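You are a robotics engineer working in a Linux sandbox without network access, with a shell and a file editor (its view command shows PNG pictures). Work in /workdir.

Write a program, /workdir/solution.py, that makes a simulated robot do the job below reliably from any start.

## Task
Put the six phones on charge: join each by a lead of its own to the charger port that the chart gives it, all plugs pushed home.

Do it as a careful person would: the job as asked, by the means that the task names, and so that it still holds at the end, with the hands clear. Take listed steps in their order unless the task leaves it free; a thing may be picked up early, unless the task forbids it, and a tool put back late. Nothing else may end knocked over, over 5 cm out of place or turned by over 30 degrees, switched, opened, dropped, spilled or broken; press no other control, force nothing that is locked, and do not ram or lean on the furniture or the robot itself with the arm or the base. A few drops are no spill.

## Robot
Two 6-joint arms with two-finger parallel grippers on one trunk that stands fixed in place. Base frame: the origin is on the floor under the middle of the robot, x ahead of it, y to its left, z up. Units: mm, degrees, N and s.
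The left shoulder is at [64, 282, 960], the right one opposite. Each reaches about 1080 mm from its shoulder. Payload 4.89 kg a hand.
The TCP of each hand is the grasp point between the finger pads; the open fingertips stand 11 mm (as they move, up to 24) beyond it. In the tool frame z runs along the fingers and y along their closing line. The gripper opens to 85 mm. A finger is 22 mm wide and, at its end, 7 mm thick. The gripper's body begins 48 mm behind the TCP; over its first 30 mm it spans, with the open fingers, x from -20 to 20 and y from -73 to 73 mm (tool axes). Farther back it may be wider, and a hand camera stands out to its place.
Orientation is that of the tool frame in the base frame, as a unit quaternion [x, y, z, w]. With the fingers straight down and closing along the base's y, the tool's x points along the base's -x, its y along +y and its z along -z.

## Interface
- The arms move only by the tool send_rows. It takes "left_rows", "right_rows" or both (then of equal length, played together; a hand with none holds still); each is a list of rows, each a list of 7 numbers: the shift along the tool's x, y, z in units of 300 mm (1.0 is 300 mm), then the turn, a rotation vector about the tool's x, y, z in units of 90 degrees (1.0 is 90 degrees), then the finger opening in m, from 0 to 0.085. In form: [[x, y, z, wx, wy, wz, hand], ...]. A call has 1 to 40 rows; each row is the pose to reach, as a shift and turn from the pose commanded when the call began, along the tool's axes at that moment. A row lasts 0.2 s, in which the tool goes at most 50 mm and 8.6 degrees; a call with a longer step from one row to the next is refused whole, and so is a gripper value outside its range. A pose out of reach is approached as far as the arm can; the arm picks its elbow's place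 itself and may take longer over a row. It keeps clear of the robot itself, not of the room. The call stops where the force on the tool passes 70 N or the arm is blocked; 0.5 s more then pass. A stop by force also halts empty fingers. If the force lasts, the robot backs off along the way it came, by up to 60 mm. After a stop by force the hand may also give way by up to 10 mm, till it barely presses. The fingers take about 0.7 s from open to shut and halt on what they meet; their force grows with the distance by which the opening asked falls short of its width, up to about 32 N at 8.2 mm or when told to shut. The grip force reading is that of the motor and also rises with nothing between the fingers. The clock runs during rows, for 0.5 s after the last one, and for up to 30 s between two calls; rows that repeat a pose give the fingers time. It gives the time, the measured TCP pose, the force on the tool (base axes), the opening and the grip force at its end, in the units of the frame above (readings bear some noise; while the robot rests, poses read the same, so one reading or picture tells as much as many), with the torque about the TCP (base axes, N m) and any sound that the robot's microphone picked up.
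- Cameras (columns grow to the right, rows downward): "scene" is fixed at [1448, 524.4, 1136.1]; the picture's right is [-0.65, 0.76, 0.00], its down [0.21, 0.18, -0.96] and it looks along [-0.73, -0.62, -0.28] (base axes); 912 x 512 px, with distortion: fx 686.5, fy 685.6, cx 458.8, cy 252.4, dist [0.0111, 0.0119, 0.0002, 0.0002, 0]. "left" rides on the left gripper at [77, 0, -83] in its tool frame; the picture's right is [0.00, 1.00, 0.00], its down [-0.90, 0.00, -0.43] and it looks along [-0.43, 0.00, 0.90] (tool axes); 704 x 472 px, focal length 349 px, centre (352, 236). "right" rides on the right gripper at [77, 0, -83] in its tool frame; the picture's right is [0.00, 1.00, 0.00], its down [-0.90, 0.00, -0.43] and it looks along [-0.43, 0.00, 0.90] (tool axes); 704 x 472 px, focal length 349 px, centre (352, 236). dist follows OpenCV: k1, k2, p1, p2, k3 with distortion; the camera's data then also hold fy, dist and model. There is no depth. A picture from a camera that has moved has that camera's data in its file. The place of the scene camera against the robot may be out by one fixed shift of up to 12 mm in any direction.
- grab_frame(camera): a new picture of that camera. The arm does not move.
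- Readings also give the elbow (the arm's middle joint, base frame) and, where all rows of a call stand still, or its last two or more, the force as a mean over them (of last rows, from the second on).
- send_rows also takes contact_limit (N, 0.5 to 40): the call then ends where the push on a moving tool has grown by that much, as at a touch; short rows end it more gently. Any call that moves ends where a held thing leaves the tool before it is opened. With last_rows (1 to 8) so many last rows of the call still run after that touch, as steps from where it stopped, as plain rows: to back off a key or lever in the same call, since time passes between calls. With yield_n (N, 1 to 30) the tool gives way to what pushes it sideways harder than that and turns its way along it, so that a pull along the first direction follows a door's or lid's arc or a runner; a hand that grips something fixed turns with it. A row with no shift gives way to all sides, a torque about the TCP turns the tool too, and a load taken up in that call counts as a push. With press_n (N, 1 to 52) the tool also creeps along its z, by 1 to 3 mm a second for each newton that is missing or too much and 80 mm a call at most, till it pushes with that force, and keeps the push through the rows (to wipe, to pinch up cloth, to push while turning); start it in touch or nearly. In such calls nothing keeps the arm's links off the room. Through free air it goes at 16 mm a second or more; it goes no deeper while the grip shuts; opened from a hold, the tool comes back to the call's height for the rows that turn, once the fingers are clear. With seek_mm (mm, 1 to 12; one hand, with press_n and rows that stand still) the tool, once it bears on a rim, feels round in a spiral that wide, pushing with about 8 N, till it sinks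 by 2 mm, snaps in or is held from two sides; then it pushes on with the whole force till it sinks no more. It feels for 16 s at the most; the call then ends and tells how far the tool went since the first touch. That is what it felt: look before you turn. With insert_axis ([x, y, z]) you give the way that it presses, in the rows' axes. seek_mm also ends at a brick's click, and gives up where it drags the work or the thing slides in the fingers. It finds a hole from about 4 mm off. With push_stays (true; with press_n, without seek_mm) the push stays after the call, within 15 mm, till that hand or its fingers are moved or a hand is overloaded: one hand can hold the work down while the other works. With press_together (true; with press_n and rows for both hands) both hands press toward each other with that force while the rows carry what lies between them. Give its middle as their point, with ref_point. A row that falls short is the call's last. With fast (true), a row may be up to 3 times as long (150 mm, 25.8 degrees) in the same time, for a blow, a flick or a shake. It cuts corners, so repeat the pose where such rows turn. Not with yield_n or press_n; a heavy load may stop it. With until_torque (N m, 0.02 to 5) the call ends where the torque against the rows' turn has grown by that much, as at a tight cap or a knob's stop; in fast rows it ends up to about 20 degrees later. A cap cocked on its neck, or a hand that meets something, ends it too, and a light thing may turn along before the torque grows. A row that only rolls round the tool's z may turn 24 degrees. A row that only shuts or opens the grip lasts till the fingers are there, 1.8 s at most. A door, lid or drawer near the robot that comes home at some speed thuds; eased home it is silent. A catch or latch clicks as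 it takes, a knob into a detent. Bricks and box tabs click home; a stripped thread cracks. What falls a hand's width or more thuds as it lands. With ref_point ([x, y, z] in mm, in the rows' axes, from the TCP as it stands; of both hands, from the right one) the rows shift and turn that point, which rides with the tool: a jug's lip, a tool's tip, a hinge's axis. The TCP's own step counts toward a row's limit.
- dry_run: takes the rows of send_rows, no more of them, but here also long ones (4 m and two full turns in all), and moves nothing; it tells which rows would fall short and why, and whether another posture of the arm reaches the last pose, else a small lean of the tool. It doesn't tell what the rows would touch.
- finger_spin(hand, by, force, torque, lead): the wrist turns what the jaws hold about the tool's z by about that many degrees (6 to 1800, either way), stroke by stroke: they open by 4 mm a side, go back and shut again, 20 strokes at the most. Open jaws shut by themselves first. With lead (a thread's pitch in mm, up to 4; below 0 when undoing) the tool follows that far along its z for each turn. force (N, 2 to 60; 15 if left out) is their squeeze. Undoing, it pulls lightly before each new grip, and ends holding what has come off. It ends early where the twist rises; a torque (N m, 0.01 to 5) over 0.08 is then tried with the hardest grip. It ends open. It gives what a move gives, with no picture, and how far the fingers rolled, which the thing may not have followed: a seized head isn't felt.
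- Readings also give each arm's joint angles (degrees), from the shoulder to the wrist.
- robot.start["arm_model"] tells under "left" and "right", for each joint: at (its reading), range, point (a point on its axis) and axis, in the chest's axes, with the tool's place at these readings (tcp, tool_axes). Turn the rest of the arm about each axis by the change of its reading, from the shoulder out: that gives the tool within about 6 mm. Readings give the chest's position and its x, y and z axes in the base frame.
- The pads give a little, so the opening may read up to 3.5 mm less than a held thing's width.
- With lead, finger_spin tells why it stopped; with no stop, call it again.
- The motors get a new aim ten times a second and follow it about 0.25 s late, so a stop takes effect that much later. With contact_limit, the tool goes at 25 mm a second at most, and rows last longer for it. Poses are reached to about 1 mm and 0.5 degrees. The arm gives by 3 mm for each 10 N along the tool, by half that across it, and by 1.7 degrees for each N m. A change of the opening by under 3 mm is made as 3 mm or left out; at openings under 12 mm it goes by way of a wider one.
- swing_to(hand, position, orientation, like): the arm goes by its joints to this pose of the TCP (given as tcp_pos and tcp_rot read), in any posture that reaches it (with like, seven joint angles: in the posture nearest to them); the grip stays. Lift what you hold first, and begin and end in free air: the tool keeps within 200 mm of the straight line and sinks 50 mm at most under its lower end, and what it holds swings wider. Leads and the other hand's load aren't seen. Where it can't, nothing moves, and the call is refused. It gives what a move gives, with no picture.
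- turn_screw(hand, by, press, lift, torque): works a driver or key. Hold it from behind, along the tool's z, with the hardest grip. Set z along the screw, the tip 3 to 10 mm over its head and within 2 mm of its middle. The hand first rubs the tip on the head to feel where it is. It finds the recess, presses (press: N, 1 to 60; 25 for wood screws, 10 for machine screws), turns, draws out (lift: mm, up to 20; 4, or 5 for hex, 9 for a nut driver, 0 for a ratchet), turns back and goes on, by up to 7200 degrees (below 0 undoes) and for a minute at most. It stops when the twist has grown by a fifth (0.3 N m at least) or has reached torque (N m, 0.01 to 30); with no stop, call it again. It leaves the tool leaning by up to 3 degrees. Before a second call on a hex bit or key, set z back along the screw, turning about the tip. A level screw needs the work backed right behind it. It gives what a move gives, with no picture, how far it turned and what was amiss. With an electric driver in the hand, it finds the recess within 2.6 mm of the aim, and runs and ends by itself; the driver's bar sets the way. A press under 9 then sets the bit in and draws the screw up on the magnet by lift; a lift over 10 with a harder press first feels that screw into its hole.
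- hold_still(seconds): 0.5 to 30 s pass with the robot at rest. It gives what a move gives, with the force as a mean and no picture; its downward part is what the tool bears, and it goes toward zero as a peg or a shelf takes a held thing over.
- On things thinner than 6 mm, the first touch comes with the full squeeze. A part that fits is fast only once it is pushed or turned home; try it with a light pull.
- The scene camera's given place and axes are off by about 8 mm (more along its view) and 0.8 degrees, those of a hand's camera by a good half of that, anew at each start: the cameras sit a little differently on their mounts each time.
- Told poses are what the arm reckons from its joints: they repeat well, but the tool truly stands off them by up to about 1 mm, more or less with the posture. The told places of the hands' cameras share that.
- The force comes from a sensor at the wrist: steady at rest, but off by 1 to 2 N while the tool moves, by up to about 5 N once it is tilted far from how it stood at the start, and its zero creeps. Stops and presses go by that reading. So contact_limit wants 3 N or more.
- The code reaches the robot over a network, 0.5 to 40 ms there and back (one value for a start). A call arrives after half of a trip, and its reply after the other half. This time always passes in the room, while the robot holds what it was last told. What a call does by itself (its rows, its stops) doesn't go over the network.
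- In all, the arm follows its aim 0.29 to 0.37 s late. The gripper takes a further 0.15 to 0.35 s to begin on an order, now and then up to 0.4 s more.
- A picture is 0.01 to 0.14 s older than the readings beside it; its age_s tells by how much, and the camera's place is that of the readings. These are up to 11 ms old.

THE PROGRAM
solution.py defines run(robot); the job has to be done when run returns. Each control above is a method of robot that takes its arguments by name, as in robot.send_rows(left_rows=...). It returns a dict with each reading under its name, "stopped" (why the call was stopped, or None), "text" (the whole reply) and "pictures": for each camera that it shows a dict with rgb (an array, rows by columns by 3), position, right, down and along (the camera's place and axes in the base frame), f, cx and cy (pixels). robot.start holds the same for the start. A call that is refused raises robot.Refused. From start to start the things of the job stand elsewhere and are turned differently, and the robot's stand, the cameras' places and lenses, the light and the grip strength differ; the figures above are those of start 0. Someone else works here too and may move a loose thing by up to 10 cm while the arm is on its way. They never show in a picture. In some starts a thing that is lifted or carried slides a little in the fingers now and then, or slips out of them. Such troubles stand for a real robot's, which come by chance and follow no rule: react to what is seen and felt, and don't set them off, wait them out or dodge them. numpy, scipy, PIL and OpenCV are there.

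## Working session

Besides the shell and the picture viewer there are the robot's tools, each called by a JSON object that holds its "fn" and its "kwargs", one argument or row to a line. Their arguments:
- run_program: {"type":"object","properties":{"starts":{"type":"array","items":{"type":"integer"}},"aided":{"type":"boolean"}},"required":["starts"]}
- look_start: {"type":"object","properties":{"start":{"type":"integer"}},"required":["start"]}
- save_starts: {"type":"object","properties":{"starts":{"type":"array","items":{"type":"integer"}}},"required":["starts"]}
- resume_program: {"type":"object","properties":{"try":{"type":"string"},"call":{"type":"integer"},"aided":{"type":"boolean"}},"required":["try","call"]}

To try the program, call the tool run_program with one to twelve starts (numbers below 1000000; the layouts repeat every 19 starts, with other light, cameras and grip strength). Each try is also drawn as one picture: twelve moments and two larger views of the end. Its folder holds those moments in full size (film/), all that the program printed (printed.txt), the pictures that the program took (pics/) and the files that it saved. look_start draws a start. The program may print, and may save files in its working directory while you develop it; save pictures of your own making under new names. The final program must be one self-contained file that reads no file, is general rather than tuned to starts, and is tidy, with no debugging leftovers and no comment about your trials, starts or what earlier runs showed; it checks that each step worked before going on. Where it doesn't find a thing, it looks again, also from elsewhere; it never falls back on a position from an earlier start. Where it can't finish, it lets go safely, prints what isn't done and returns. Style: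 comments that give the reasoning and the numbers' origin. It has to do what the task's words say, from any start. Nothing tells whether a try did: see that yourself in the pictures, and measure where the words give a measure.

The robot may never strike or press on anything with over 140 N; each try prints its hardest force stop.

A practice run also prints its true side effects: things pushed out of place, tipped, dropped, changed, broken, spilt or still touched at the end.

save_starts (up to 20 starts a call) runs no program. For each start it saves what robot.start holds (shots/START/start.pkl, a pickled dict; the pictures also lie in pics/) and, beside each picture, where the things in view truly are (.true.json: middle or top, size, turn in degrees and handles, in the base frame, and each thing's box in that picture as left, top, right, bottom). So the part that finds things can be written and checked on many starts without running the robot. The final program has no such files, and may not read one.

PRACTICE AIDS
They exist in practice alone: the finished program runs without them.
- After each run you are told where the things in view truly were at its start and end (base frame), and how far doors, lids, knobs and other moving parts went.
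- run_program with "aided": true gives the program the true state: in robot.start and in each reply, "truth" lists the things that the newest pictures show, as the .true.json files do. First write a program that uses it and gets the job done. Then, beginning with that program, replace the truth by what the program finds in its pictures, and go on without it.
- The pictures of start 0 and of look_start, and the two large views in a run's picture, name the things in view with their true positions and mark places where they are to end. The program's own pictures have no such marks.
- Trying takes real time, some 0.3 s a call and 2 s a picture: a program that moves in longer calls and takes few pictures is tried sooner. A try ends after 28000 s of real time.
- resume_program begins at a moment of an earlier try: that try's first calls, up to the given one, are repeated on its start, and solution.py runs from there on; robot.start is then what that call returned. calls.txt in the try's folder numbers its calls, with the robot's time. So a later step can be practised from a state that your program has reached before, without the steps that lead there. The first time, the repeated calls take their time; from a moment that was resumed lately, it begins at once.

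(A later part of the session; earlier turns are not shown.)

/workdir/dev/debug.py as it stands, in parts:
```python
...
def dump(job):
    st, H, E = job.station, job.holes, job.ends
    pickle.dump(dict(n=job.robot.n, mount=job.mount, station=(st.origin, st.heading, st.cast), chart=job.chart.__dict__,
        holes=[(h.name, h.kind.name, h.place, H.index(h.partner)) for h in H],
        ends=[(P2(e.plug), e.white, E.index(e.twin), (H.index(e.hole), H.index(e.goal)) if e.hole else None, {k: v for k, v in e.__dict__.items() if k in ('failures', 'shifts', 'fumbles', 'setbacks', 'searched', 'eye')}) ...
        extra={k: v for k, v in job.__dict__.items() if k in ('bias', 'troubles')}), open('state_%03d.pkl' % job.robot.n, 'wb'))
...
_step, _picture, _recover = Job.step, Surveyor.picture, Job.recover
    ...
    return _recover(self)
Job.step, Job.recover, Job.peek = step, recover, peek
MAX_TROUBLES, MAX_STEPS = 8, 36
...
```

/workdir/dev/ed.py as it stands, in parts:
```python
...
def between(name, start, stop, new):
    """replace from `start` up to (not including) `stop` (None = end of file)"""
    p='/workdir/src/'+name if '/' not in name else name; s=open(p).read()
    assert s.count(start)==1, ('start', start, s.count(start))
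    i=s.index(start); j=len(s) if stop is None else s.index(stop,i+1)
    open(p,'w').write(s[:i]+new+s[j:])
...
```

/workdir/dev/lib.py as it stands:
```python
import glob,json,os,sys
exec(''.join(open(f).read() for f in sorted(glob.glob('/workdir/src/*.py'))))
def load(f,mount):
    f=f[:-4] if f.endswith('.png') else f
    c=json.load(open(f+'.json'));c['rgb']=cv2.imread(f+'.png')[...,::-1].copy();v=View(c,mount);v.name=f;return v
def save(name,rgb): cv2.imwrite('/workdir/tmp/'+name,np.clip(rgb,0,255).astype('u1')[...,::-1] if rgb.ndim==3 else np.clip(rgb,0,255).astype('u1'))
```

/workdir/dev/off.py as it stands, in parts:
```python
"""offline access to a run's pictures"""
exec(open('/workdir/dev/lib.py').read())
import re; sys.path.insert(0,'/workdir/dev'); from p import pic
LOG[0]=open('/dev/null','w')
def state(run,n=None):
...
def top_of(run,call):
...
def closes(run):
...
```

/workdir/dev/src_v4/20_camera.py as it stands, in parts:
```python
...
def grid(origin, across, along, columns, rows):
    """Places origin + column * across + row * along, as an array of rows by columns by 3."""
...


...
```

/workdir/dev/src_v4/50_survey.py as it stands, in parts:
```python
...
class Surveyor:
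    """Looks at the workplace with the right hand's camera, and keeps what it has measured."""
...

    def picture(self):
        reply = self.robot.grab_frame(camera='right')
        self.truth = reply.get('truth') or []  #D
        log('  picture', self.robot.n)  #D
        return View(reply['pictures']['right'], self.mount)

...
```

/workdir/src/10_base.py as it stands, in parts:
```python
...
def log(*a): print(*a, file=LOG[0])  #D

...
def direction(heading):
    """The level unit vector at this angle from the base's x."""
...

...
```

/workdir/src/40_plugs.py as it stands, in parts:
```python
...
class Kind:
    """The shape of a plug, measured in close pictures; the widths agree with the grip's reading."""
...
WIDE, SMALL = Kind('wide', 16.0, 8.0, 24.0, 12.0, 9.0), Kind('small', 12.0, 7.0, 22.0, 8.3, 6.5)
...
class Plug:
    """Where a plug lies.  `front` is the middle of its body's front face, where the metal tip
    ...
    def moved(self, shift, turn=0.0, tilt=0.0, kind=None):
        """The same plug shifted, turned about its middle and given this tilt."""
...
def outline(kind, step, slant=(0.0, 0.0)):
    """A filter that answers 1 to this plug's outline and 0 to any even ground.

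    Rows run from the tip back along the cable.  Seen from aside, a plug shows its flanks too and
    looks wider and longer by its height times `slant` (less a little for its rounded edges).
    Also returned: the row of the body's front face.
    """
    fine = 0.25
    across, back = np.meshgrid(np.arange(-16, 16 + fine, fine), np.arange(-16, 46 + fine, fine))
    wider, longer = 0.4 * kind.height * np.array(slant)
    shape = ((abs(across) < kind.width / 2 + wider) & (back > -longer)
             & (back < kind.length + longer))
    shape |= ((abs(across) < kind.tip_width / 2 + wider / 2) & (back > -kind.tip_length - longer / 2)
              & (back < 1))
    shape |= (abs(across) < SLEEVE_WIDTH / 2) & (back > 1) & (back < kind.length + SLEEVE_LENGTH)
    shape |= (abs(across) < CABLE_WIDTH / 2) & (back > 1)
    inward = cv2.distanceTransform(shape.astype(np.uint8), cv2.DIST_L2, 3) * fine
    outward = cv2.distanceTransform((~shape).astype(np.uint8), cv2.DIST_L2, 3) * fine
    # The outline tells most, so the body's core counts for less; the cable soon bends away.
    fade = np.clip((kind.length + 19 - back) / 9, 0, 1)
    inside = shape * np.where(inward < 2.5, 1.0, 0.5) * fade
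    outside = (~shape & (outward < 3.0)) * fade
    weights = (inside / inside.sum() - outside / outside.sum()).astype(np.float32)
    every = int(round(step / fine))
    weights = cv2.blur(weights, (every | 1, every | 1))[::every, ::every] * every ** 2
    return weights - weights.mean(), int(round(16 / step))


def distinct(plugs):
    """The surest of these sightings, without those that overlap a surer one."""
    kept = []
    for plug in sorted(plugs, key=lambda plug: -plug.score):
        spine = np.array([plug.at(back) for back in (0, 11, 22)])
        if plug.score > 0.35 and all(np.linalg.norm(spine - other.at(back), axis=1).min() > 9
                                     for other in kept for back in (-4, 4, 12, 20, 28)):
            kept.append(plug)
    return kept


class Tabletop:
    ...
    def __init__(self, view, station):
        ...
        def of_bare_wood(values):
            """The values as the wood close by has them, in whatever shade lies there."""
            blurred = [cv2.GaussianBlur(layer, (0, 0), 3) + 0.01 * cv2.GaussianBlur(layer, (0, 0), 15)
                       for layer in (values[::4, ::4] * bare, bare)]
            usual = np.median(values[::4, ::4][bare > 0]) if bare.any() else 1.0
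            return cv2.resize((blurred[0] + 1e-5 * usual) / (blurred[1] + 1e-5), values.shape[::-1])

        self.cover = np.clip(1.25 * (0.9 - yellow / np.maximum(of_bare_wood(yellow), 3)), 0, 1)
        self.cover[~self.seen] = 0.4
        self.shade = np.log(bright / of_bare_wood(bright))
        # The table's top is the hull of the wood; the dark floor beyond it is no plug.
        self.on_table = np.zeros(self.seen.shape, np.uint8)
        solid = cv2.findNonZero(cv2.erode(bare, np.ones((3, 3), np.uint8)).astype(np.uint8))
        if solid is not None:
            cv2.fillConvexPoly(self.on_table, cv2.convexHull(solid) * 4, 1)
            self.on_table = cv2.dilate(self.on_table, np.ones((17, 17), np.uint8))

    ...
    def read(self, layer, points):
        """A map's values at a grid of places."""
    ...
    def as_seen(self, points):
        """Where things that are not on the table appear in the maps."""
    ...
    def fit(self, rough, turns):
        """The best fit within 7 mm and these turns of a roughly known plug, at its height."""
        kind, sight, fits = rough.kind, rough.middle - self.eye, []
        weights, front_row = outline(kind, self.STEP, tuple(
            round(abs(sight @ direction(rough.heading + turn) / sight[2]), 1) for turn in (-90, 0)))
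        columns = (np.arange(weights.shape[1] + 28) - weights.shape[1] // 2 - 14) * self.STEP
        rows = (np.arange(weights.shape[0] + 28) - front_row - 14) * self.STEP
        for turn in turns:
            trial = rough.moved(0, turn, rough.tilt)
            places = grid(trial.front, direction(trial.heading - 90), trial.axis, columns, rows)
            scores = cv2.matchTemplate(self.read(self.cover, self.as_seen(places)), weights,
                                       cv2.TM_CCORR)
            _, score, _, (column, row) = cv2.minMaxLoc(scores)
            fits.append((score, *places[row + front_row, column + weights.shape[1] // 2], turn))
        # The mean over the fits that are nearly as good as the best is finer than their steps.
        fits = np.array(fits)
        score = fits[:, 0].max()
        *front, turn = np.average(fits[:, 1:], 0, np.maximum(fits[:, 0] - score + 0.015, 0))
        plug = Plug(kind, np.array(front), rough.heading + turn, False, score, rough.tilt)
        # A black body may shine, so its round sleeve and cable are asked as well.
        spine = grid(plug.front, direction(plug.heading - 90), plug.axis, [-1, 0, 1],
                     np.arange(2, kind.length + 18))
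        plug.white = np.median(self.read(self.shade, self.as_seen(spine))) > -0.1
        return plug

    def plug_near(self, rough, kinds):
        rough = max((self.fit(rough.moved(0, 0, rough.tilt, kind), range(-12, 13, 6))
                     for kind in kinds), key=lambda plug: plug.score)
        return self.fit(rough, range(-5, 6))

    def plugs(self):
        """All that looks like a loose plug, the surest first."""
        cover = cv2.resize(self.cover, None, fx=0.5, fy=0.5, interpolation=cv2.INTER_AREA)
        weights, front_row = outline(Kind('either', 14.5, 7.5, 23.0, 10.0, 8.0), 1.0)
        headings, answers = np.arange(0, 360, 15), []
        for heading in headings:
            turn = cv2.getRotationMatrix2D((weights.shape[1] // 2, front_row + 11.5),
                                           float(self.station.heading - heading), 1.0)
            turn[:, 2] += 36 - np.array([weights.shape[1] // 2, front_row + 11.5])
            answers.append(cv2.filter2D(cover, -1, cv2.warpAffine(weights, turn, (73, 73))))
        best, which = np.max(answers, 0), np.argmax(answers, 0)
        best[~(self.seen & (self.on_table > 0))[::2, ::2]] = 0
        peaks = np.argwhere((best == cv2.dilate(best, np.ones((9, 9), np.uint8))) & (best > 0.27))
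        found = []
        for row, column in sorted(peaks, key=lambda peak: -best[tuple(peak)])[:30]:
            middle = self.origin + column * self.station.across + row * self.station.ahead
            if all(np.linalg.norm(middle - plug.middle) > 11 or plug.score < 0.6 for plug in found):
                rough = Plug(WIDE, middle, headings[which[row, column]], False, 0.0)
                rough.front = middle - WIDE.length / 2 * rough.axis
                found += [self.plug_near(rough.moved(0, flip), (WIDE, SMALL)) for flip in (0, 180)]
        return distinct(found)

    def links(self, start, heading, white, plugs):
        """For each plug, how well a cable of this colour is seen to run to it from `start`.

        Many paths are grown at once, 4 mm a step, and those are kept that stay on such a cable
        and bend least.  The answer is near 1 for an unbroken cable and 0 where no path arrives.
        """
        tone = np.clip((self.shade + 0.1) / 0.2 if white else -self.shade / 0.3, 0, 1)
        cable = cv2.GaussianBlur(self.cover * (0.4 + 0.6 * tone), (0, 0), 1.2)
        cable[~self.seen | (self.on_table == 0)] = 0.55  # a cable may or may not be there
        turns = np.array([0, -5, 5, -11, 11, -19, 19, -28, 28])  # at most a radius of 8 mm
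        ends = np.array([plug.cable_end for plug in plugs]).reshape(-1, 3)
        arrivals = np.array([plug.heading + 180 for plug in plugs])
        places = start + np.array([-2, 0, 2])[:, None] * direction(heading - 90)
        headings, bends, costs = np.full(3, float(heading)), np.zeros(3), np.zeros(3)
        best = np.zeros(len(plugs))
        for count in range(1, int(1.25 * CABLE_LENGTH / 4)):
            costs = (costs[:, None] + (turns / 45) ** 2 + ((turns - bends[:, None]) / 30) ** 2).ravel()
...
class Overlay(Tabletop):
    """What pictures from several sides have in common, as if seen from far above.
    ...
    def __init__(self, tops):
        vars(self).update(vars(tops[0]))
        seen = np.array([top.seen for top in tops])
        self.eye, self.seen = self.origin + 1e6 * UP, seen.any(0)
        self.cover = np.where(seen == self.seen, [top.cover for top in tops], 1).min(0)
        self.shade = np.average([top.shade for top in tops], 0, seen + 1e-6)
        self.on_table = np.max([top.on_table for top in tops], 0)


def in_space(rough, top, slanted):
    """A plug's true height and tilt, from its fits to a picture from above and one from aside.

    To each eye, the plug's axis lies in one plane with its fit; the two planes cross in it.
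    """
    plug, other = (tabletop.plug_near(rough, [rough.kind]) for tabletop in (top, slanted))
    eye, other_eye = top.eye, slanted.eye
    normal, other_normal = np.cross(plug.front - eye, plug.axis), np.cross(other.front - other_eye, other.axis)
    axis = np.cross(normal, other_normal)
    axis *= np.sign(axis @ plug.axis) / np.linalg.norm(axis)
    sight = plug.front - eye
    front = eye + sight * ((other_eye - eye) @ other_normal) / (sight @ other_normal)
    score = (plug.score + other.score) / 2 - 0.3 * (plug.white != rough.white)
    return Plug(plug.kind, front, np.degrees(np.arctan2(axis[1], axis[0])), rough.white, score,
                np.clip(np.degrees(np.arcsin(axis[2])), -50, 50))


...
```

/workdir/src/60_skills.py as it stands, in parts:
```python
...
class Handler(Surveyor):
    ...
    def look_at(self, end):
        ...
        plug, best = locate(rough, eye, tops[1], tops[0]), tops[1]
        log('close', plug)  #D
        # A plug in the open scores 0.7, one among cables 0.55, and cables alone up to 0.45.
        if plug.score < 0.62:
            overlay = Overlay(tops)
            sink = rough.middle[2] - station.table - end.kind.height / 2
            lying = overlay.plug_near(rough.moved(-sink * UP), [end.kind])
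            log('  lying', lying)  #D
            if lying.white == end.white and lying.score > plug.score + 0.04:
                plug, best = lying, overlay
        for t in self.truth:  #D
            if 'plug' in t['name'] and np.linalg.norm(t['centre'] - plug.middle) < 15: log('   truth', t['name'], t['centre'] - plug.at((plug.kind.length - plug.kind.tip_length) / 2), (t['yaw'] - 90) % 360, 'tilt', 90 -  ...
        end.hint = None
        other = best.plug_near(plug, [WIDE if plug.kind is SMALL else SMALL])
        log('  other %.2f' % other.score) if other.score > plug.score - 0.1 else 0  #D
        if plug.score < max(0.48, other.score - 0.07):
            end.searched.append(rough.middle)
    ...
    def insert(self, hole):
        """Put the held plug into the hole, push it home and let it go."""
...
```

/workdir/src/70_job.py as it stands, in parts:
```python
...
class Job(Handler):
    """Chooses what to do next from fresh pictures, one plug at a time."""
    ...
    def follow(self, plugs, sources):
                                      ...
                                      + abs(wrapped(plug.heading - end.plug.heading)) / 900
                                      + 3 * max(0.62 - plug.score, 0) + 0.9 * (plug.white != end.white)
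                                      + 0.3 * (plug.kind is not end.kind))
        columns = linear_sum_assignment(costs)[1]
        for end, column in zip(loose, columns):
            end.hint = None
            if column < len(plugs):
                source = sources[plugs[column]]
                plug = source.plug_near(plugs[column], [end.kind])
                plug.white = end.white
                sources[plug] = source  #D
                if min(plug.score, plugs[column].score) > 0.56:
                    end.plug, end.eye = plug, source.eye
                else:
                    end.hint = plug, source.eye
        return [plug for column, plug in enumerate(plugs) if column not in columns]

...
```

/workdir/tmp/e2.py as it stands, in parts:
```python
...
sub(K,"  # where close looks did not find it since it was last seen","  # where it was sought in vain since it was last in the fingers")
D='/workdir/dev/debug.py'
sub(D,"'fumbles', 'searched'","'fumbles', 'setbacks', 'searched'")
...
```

```bash
cd /workdir; cp -r src dev/src_v5; cat > tmp/e3.py <<'E'
import sys; sys.path.insert(0,'/workdir/dev'); from ed import *
sub(P,'''    """A filter that answers 1 to this plug's outline and 0 to any even ground.

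    Rows run from the tip back along the cable.  Seen from aside, a plug shows its flanks too and
    looks wider and longer by its height times `slant` (less a little for its rounded edges).
    Also returned: the row of the body's front face.
    """''','''    """A filter that answers 1 to this plug's outline, and the row of its body's front face.

    Rows run from the tip back along the cable.  The first layer weighs what has the plug's own
    colour, the second what has the other.  Seen from aside, a plug shows its flanks too and looks
    wider and longer by its height times `slant` (less a little for its rounded edges).
    """''')
between(P,'''    weights = (inside / inside.sum()''','def distinct(','''    own = inside / inside.sum() - outside / outside.sum()
    # The other colour may lie over the plug or beside it, and the metal tip may show either.
    other = own * np.where(shape, np.where(back < 0, 1.0, 0.6), 0.3)
    every = int(round(step / fine))
    weights = cv2.blur(np.dstack([own, other]).astype(np.float32), (every | 1, every | 1))
    return weights[::every, ::every] * every ** 2, int(round(16 / step))


''')
sub(P,'''        self.shade = np.log(bright / of_bare_wood(bright))
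''','''        # In log brightness, black plugs lie 0.55 or more under the wood's and white ones above it.
        whiteness = np.clip((np.log(bright / of_bare_wood(bright)) + 0.35) / 0.45, 0, 1)
        whiteness[~self.seen] = 0.5
        self.colours = self.cover[..., None] * np.dstack([1 - whiteness, whiteness])
''')
sub(P,'''            scores = cv2.matchTemplate(self.read(self.cover, self.as_seen(places)), weights,
                                       cv2.TM_CCORR)
''','''            scores = cv2.matchTemplate(self.read(self.colours, self.as_seen(places)), weights,
                                       cv2.TM_CCORR)
''')
sub(P,'''        columns = (np.arange(weights.shape[1] + 28)''','''        weights = weights[..., ::-1].copy() if rough.white else weights
        columns = (np.arange(weights.shape[1] + 28)''')
between(P,'''        plug = Plug(kind, np.array(front), rough.heading + turn, False''','    def plug_near(','''        plug = Plug(kind, np.array(front), rough.heading + turn, rough.white, score, rough.tilt)
        body = grid(plug.front, direction(plug.heading - 90), plug.axis, np.arange(-5, 6), np.arange(kind.length))
        black, white = self.read(self.colours, self.as_seen(body)).mean((0, 1))
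        plug.score -= 0.3 * ((white > black) != plug.white)
        return plug

''')
between(P,'''        cover = cv2.resize(self.cover''','        return distinct(found)','''        colours = cv2.resize(self.colours, None, fx=0.5, fy=0.5, interpolation=cv2.INTER_AREA)
        weights, front_row = outline(Kind('either', 14.5, 7.5, 23.0, 10.0, 8.0), 1.0)
        middle = np.array([weights.shape[1] // 2, front_row + 11.5])
        headings, answers = np.arange(0, 360, 15), []
        for heading in headings:
            turn = cv2.getRotationMatrix2D(middle, float(self.station.heading - heading), 1.0)
            turn[:, 2] += 36 - middle
            answers.append(cv2.filter2D(colours, -1, cv2.warpAffine(weights[..., 0], turn, (73, 73))))
        found = []
        for white in (0, 1):
            mixed = [answer[..., white] + 0.4 * answer[..., 1 - white] for answer in answers]
            best, which = np.max(mixed, 0), np.argmax(mixed, 0)
            best[~(self.seen & (self.on_table > 0))[::2, ::2]] = 0
            peaks = np.argwhere((best == cv2.dilate(best, np.ones((9, 9), np.uint8))) & (best > 0.25))
            for row, column in sorted(peaks, key=lambda peak: -best[tuple(peak)])[:20]:
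                middle = self.origin + column * self.station.across + row * self.station.ahead
                if all(np.linalg.norm(middle - plug.middle) > 11 or plug.score < 0.6 for plug in found):
                    rough = Plug(WIDE, middle, headings[which[row, column]], bool(white), 0.0)
                    rough.front = middle - WIDE.length / 2 * rough.axis
                    found += [self.plug_near(rough.moved(0, flip), (WIDE, SMALL)) for flip in (0, 180)]
''')
sub(P,'''        tone = np.clip((self.shade + 0.1) / 0.2 if white else -self.shade / 0.3, 0, 1)
        cable = cv2.GaussianBlur(self.cover * (0.4 + 0.6 * tone), (0, 0), 1.2)
''','''        cable = cv2.GaussianBlur(0.4 * self.cover + 0.6 * self.colours[..., int(white)], (0, 0), 1.2)
''')
between(P,'''        self.cover = np.where(seen == self.seen''','''        self.on_table = np.max(''','''        self.cover = np.where(seen == self.seen, [top.cover for top in tops], 1).min(0)
        # The colour is that which most of the pictures show there.
        colours = sum(top.colours * top.seen[..., None] for top in tops) + np.float32(1e-6)
        self.colours = colours * (self.cover / colours.sum(2))[..., None]
''')
sub(P,"    score = (plug.score + other.score) / 2 - 0.3 * (plug.white != rough.white)\n","    score = (plug.score + other.score) / 2\n")
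sub(K,"if lying.white == end.white and lying.score > plug.score + 0.04:","if lying.score > plug.score + 0.04:")
sub(J,'''                plug = source.plug_near(plugs[column], [end.kind])
                plug.white = end.white
''','''                plugs[column].white = end.white
                plug = source.plug_near(plugs[column], [end.kind])
''')
sub('/workdir/dev/debug.py',"Job.step, Job.recover, Job.peek = step, recover, peek","""def picture(self):
    view = _picture(self)
    if self.truth: pickle.dump((self.robot.n, self.truth), open('truth.pkl', 'ab'))
    return view
Job.step, Job.recover, Job.peek, Surveyor.picture = step, recover, peek, picture""")
E
python tmp/e3.py; cat > tmp/t.py <<'E'
exec(open('/workdir/dev/off.py').read())
for run,cs in (('032_start0',(267,269,271)),('032_start0',(251,253,255)),('032_start3',(387,389,391)),('032_start3',(415,417,419)),('032_start3',(474,476,478)),('032_start3',(572,574,576))):
    tops=[top_of(run,c) for c in cs]; t=time.time(); a=tops[0].plugs(); t1=time.time()-t; b=Overlay(tops).plugs()
    print(run,cs,'%.1fs'%t1,'\n  single',a[:9],'\n  overlay',b[:9])
E
python tmp/t.py
```

```text
032_start0 (267, 269, 271) 3.7s 
  single [sw(698,-41,87 q0.76), wb(678,68,85 q0.74), sb(640,71,85 q0.72), ww(735,-42,97 q0.71), sw(742,89,83 q0.49), wb(742,-8,86 q0.47), sw(736,50,89 q0.47), sw(927,-55,94 q0.47), sw(908,-11,124 q0.47)] 
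  overlay [sw(699,-41,87 q0.72), wb(678,69,85 q0.69), sb(640,71,85 q0.68), ww(735,-42,97 q0.67), wb(742,-8,85 q0.50), sw(742,88,83 q0.48), sw(761,62,232 q0.38), sw(704,101,263 q0.38), sw(702,57,89 q0.37)]
032_start0 (251, 253, 255) 3.0s 
  single [wb(678,68,84 q0.75), sw(698,-40,87 q0.74), ww(736,-42,87 q0.74), sb(640,71,85 q0.71), wb(761,-9,93 q0.63), wb(755,28,94 q0.49), sw(906,-10,124 q0.48), sw(874,-62,99 q0.45), sw(770,61,243 q0.44)] 
  overlay [sw(699,-40,87 q0.71), ww(737,-41,88 q0.71), wb(678,69,84 q0.69), sb(640,71,84 q0.69), wb(761,-9,92 q0.55), sb(753,28,89 q0.46), sw(745,106,269 q0.39), sw(712,131,247 q0.39), sw(703,94,266 q0.38)]
032_start3 (387, 389, 391) 2.7s 
  single [wb(638,22,108 q0.58), sw(925,-51,91 q0.52), sb(621,24,118 q0.50), sw(907,24,111 q0.48), sw(872,-63,101 q0.46), sw(845,14,131 q0.45), sw(671,-53,113 q0.43), sw(787,-56,100 q0.41), sw(766,-3,122 q0.40)] 
  overlay [wb(639,22,107 q0.59), sb(621,24,117 q0.51), sw(613,-7,333 q0.41), sw(773,48,1 q0.39), sw(935,69,150 q0.35)]
032_start3 (415, 417, 419) 2.9s 
  single [wb(615,-11,96 q0.61), sb(595,-4,107 q0.54), sw(926,-52,91 q0.52), sw(908,24,112 q0.48), sw(873,-63,102 q0.45), sw(844,15,131 q0.45), sw(670,-57,102 q0.43), sw(788,-56,101 q0.40), sw(766,-3,122 q0.40)] 
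  overlay [wb(616,-11,97 q0.63), sb(596,-4,109 q0.62), sw(773,48,1 q0.38), sw(644,-40,168 q0.37), sw(816,38,154 q0.35)]
032_start3 (474, 476, 478) 2.8s 
  single [sw(619,-30,27 q0.56), sw(929,-51,93 q0.47), sw(909,25,114 q0.47), sw(869,-59,87 q0.46), sw(657,-13,202 q0.46), sw(675,-67,1 q0.43), sw(675,-43,296 q0.42), sw(826,31,148 q0.42), sw(792,-57,104 q0.42)] 
  overlay [wb(613,-95,72 q0.56), sw(773,48,1 q0.39), sw(814,39,155 q0.36), sw(935,68,150 q0.36)]
032_start3 (572, 574, 576) 2.7s 
  single [sw(926,-51,92 q0.52), sw(908,25,112 q0.48), sw(837,17,140 q0.45), sw(870,-63,93 q0.45), sw(668,-52,59 q0.44), sw(633,-16,359 q0.41), sw(667,-19,269 q0.41), sw(787,-57,107 q0.40), sw(764,-9,127 q0.40)] 
  overlay [wb(617,-113,254 q0.42), sw(768,43,2 q0.39), sw(811,34,157 q0.36), sw(920,74,348 q0.35)]
```

```bash
cd /workdir && wc -l src/*.py
```

```text
   167 src/10_base.py
   112 src/20_camera.py
   132 src/30_station.py
    97 src/35_chart.py
   290 src/40_plugs.py
   146 src/50_survey.py
   536 src/60_skills.py
   366 src/70_job.py
  1846 total
```

```bash
cd /workdir && cat src/10_base.py src/20_camera.py
```

```text
"""Put six phones on charge: each by a lead of its own, to the port that the chart names.

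The right hand does the work.  It first looks at the station from several sides, works out from
those pictures how its camera really sits on its mount, and measures the table, the ports and the
phones' sockets.  Then it takes the leads one by one, wide plug first, and looks afresh before
every grasp and every insertion.  Units are mm, degrees and N; places are in the base frame.
"""
import functools
import itertools

import cv2
import numpy as np
from scipy.optimize import least_squares, linear_sum_assignment
from scipy.spatial.transform import Rotation
import sys, time, pickle  #D
np.set_printoptions(suppress=True, precision=1, linewidth=200)  #D
LOG = [None]  #D
def log(*a): print(*a, file=LOG[0])  #D

UP = np.array([0.0, 0.0, 1.0])

# The fingers, felt against the table: with a nearly shut grip their tips stand 24.8 mm beyond the
# TCP and are 22 mm wide and 5.8 mm thick.
FINGER_LENGTH, FINGER_WIDTH, FINGER_THICK = 24.8, 22.0, 5.8


class Trouble(Exception):
    """A step did not work; the message says what was seen or felt."""


def direction(heading):
    """The level unit vector at this angle from the base's x."""
    return np.array([np.cos(np.radians(heading)), np.sin(np.radians(heading)), 0.0])


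def wrapped(angle):
    return (angle + 180.0) % 360.0 - 180.0


def hand_frame(heading, pitch=0.0, roll=0.0):
    """Tool axes with the fingers down and the camera's side of the hand toward `heading`.

    Pitch tilts the fingers toward the heading, roll tilts them to the right of it.  At the
    working heading of about 90 degrees, a positive roll thus points them away from the robot.
    """
    ahead = direction(heading)
    upright = np.column_stack([ahead, np.cross(ahead, UP), -UP])
    return upright @ Rotation.from_euler('XY', [-roll, pitch], degrees=True).as_matrix()


class Hand:
    """One arm, moved through poses given in the base frame."""

    def __init__(self, robot, side):
        self.robot, self.side = robot, side
        self.read(robot.start)
        self.aim, self.aim_axes = self.pos, self.axes
        self.opening = min(self.gap, 85.0)
        chest = np.array(robot.start['chest position'])
        self.shoulder = chest + np.array(robot.start['arm_model'][side]['point'][0])
        self.snaps = 0  # how many plugs were heard to go home
        self.pops = []  # where the hand was when plugs were heard to come out
        self.pressed = False  # whether the last call ended under load

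    def read(self, reply):
        self.pos = np.array(reply[self.side + '_tcp_pos'], float)
        self.axes = Rotation.from_quat(reply[self.side + '_tcp_rot']).as_matrix()
        self.force = np.array(reply[self.side + '_force'], float)
        self.gap = float(reply[self.side + '_finger_gap'])

    def forearm(self, pos, axes):
        """Both ends of the right forearm at this pose of the tool, or None if it is out of reach.

        From the arm model: the wrist's last axis lies 242 mm behind the TCP, the arm's plane
        passes 133.8 mm beside it, and a 100 mm link leads on to the forearm.  Upper arm and
        forearm are 425 and 392 mm long; 7 mm are kept in hand, as a straight arm cannot push.
        The last joint cannot bring the hand's heading within 5 degrees of the arm's bearing.
        """
        wrist = pos - 242.0 * axes[:, 2] - self.shoulder
        bearing = np.arctan2(wrist[1], wrist[0]) - np.arcsin(133.8 / np.hypot(*wrist[:2]))
        outward = direction(np.degrees(bearing))
        link = np.array([-axes[2, 2], axes[:, 2] @ outward])
        out, up = np.array([wrist @ outward, wrist[2]]) - 100.0 * link / np.linalg.norm(link)
        span = np.hypot(out, up)
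        twist = np.degrees(np.arctan2(axes[1, 0], axes[0, 0]) - bearing) % 360
        if span > 810.0 or not 10 < twist < 350:
            return None
        rise = np.arctan2(up, out) + np.arccos((425 ** 2 + span ** 2 - 392 ** 2) / (850 * span))
        return (self.shoulder + 425 * (np.cos(rise) * outward + np.sin(rise) * UP),
                self.shoulder + out * outward + up * UP)

    def leaned(self, pos, heading, pitch=0.0, roll=0.0):
        """The wanted axes, leaning away from the robot by as much as it takes to reach `pos`."""
        choices = (Rotation.from_euler('y', -np.arange(0, 51, 2)[:, None], degrees=True).as_matrix()
                   @ hand_frame(heading, pitch, roll))
        return next((axes for axes in choices if self.forearm(pos, axes) is not None), choices[0])

    def send(self, rows, **options):
        """Play rows of (place, axes, opening); tell whether they ran to their end."""
        table = []
        for pos, axes, opening in rows:
            shift = self.aim_axes.T @ (pos - self.aim) / 300.0
            turn = Rotation.from_matrix(self.aim_axes.T @ axes).as_rotvec(degrees=True) / 90.0
            table.append([*map(float, shift), *map(float, turn), float(opening) / 1000.0])
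        try:
            reply = self.robot.send_rows(**{self.side + '_rows': table}, **options)
        except self.robot.Refused as refusal:
            raise Trouble('a move was refused: %s' % refusal)
        self.read(reply)
        heard = ' '.join(line for line in reply['text'].splitlines() if line.startswith('heard'))
        self.snaps += heard.count('snap')
        self.pops += [self.pos] * heard.count('pop')
        self.aim, self.aim_axes, self.opening = rows[-1]
        log('   ', self.side[0], len(rows), 'aim', self.aim, 'at', self.pos, 'F', self.force, 'gap', self.gap, 't', reply['clock'], (reply['stopped'] or '')[:70], [l for l in reply['text'].splitlines() if l.startswith('heard')] or '')  #D
        # Rows count from the commanded pose.  After a stop or a press that is only known from the
        # readings; otherwise it is nudged toward them, which evens out their 0.3 mm of scatter.
        lost, self.pressed = self.pressed, bool(reply['stopped']) or 'press_n' in options
        share = 1.0 if lost or self.pressed or np.linalg.norm(self.pos - self.aim) > 1 else 0.3
        error = Rotation.from_matrix(self.aim_axes.T @ self.axes).as_rotvec()
        self.aim = self.aim + share * (self.pos - self.aim)
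        self.aim_axes = self.aim_axes @ Rotation.from_rotvec(share * error).as_matrix()
        return not reply['stopped']

    def travel(self, *legs, **options):
        """Go through the legs, each made by `leg`; tell whether no stop cut that short."""
        rows, pos, axes, opening = [], self.aim, self.aim_axes, self.opening
        for to, to_axes, to_opening, step, dwell in legs:
            to = pos if to is None else np.asarray(to, float)
            opening = opening if to_opening is None else to_opening
            turn = Rotation.from_matrix(axes.T @ (axes if to_axes is None else to_axes)).as_rotvec()
            count = int(max(1, np.ceil(np.linalg.norm(to - pos) / step),
                            np.ceil(np.degrees(np.linalg.norm(turn)) / min(8.0, 2 * step))))
            for share in np.arange(1, count + 1) / count:
                rows.append((pos + share * (to - pos),
                             axes @ Rotation.from_rotvec(share * turn).as_matrix(), opening))
            rows += [rows[-1]] * dwell
            pos, axes = rows[-1][:2]
        return all(self.send(rows[first:first + 40], **options)
                   for first in range(0, len(rows), 40))

    def move(self, *legs, turning=False):
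        """Like travel, through free air, where the last pose must be reached."""
        goal = [leg_[0] for leg_ in legs if leg_[0] is not None]
        if legs[0][1] is not None and not turning:
            self.turn_toward(legs[0][1])
        if not self.travel(*legs) or (goal and np.linalg.norm(self.pos - goal[-1]) > 4):
            raise Trouble('the %s hand was held up at %s' % (self.side, self.pos.round()))

    def turn_toward(self, axes):
        """Turn on the spot, so that the short way to these axes does not pass the wrist's limit."""
        outward = self.pos - self.shoulder
        bearing = np.degrees(np.arctan2(outward[1], outward[0]) - np.arcsin(133.8 / np.hypot(*outward[:2])))
        now, then = ((np.degrees(np.arctan2(frame[1, 0], frame[0, 0])) - bearing) % 360
                     for frame in (self.axes, axes))
        if abs(then - now) > 150:
            self.move(leg(self.pos, self.leaned(self.pos, bearing + (now + then) / 2)), turning=True)

    def grip(self, opening):
        self.travel(leg(opening=opening))


def leg(pos=None, axes=None, opening=None, step=45.0, dwell=0):
    """A straight stretch: `step` mm (or twice as many degrees) a row, then `dwell` rows at rest,
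    since the arm lags its aim by about two rows and would cut the corner.  What is not given stays
    as it is."""
    return pos, axes, opening, step, dwell


# --------------------------------------------------------------------------------- the camera

class View:
    """One picture of the hand camera; `mount` is the shared correction of that camera's place."""

    def __init__(self, picture, mount):
        self.rgb = np.ascontiguousarray(picture['rgb'][..., :3])
        left, _, right = np.linalg.svd(np.column_stack(
            [picture['right'], picture['down'], picture['along']]))
        self.told_axes, self.told_pos = left @ right, np.array(picture['position'], float)
        self.focal = picture['f']
        # The told centre counts from the picture's corner, OpenCV from the first pixel's middle.
        self.centre = np.array([picture['cx'], picture['cy']]) - 0.5
        self.mount = mount

    @property
    def pos(self):
        return self.told_pos + self.told_axes @ self.mount[:3]

    @property
    def axes(self):
        return self.told_axes @ Rotation.from_rotvec(self.mount[3:]).as_matrix()

    def project(self, points):
        seen = (np.asarray(points, float) - self.pos) @ self.axes
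        return self.focal * seen[..., :2] / np.maximum(seen[..., 2:], 1e-3) + self.centre

    def rays(self, pixels):
        flat = (np.asarray(pixels, float) - self.centre) / self.focal
        rays = np.concatenate([flat, np.ones_like(flat[..., :1])], -1) @ self.axes.T
        return rays / np.linalg.norm(rays, axis=-1, keepdims=True)

    def clear_of_fingers(self):
        """Mask of the pixels that the fingers cover at no opening (they begin at row 275)."""
        mask = np.full(self.rgb.shape[:2], 255, np.uint8)
        outline = [[0, 385], [120, 350], [180, 270], [524, 270], [584, 350], [704, 385],
                   [704, 472], [0, 472]]
        return cv2.fillPoly(mask, [np.array(outline)], 0)

    def clear_of_open_fingers(self):
        mask = self.clear_of_fingers()
        mask[:, 255:450] = 255
        return mask

    def sample(self, points, image=None):
        """The picture (or a map made from it) as it shows on this grid of places."""
        image = self.rgb.astype(np.float32) if image is None else image
        return cv2.remap(image, self.project(points).astype(np.float32), None, cv2.INTER_LINEAR)


def grid(origin, across, along, columns, rows):
    """Places origin + column * across + row * along, as an array of rows by columns by 3."""
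    return (np.asarray(origin, float) + np.asarray(columns)[None, :, None] * across
            + np.asarray(rows)[:, None, None] * along)


def tints(rgb):
    """Log brightness, blueness and greenness.  Shade changes only the first of them."""
    red, green, blue = np.moveaxis(np.log(np.asarray(rgb, np.float32) + 6.0), -1, 0)
    return np.stack([(red + green + blue) / 3, blue - red, green - (red + blue) / 2], -1)


def calibrate(views, mount):
    """Correct `mount` in place, and return the places of the features that it was fitted to.

    The camera sits several mm off its told place, but a plug must meet its port within 1 mm.
    Two sight lines to the same feature must cross; with the hand turned differently between the
    pictures, that is true for only one shift and turn of the camera on its mount.
    """
    sift = cv2.SIFT_create(1500, 3, 0.012, 10, 1.6, True)
    features = [sift.detectAndCompute(cv2.cvtColor(view.rgb, cv2.COLOR_RGB2GRAY),
                                      view.clear_of_open_fingers()) for view in views]
    pairs = []
    for a, b in itertools.combinations(range(len(views)), 2):
        (points_a, marks_a), (points_b, marks_b) = features[a], features[b]
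        if min(len(points_a), len(points_b)) >= 2:
            pairs += [[a, *points_a[best.queryIdx].pt, b, *points_b[best.trainIdx].pt]
                      for best, second in cv2.BFMatcher().knnMatch(marks_a, marks_b, k=2)
                      if best.distance < 0.78 * second.distance]
    pairs = np.array(pairs).reshape(-1, 6)

    def sight_lines(sightings):
        origins, rays = np.empty((len(sightings), 3)), np.empty((len(sightings), 3))
        for index, view in enumerate(views):
            own = sightings[:, 0] == index
            origins[own], rays[own] = view.pos, view.rays(sightings[own, 1:])
        return origins, rays

    def misses(trial, chosen):
        """By how many pixels each pair of sight lines fails to cross."""
        mount[:] = trial
        (from_a, ray_a), (from_b, ray_b) = sight_lines(chosen[:, :3]), sight_lines(chosen[:, 3:])
        across_a, across_b = np.cross(from_b - from_a, ray_a), np.cross(from_b - from_a, ray_b)
        spread = np.sqrt((across_a ** 2 + across_b ** 2).sum(1)) + 1e-9
        return views[0].focal * (across_a * ray_b).sum(1) / spread

    # 8 mm and 1 degree on the mount can make 20 pixels; false matches drop out as the fit closes in.
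    for limit in (20.0, 6.0, 2.5, 1.2):
        kept = pairs[abs(misses(mount.copy(), pairs)) < limit]
        if len(kept) < 60:
            raise Trouble('the pictures share too few features to calibrate the camera')
        mount[:] = least_squares(misses, mount.copy(), args=(kept,), loss='cauchy',
                                 f_scale=limit / 4, x_scale=[1, 1, 1, 0.003, 0.003, 0.003]).x
    log('calibration', len(pairs), len(kept), mount[:3], np.degrees(mount[3:]) * 10, 'median px %.2f' % np.median(abs(misses(mount.copy(), kept))))  #D
    (from_a, ray_a), (from_b, ray_b) = sight_lines(kept[:, :3]), sight_lines(kept[:, 3:])
    normal = np.cross(ray_a, ray_b)
    square = (normal ** 2).sum(1)
    depth = (np.cross(from_b - from_a, ray_b) * normal).sum(1) / (square + 1e-12)
    # Sight lines less than 15 degrees apart tell little of the depth.
    return (from_a + depth[:, None] * ray_a)[square > np.sin(np.radians(15)) ** 2]
```

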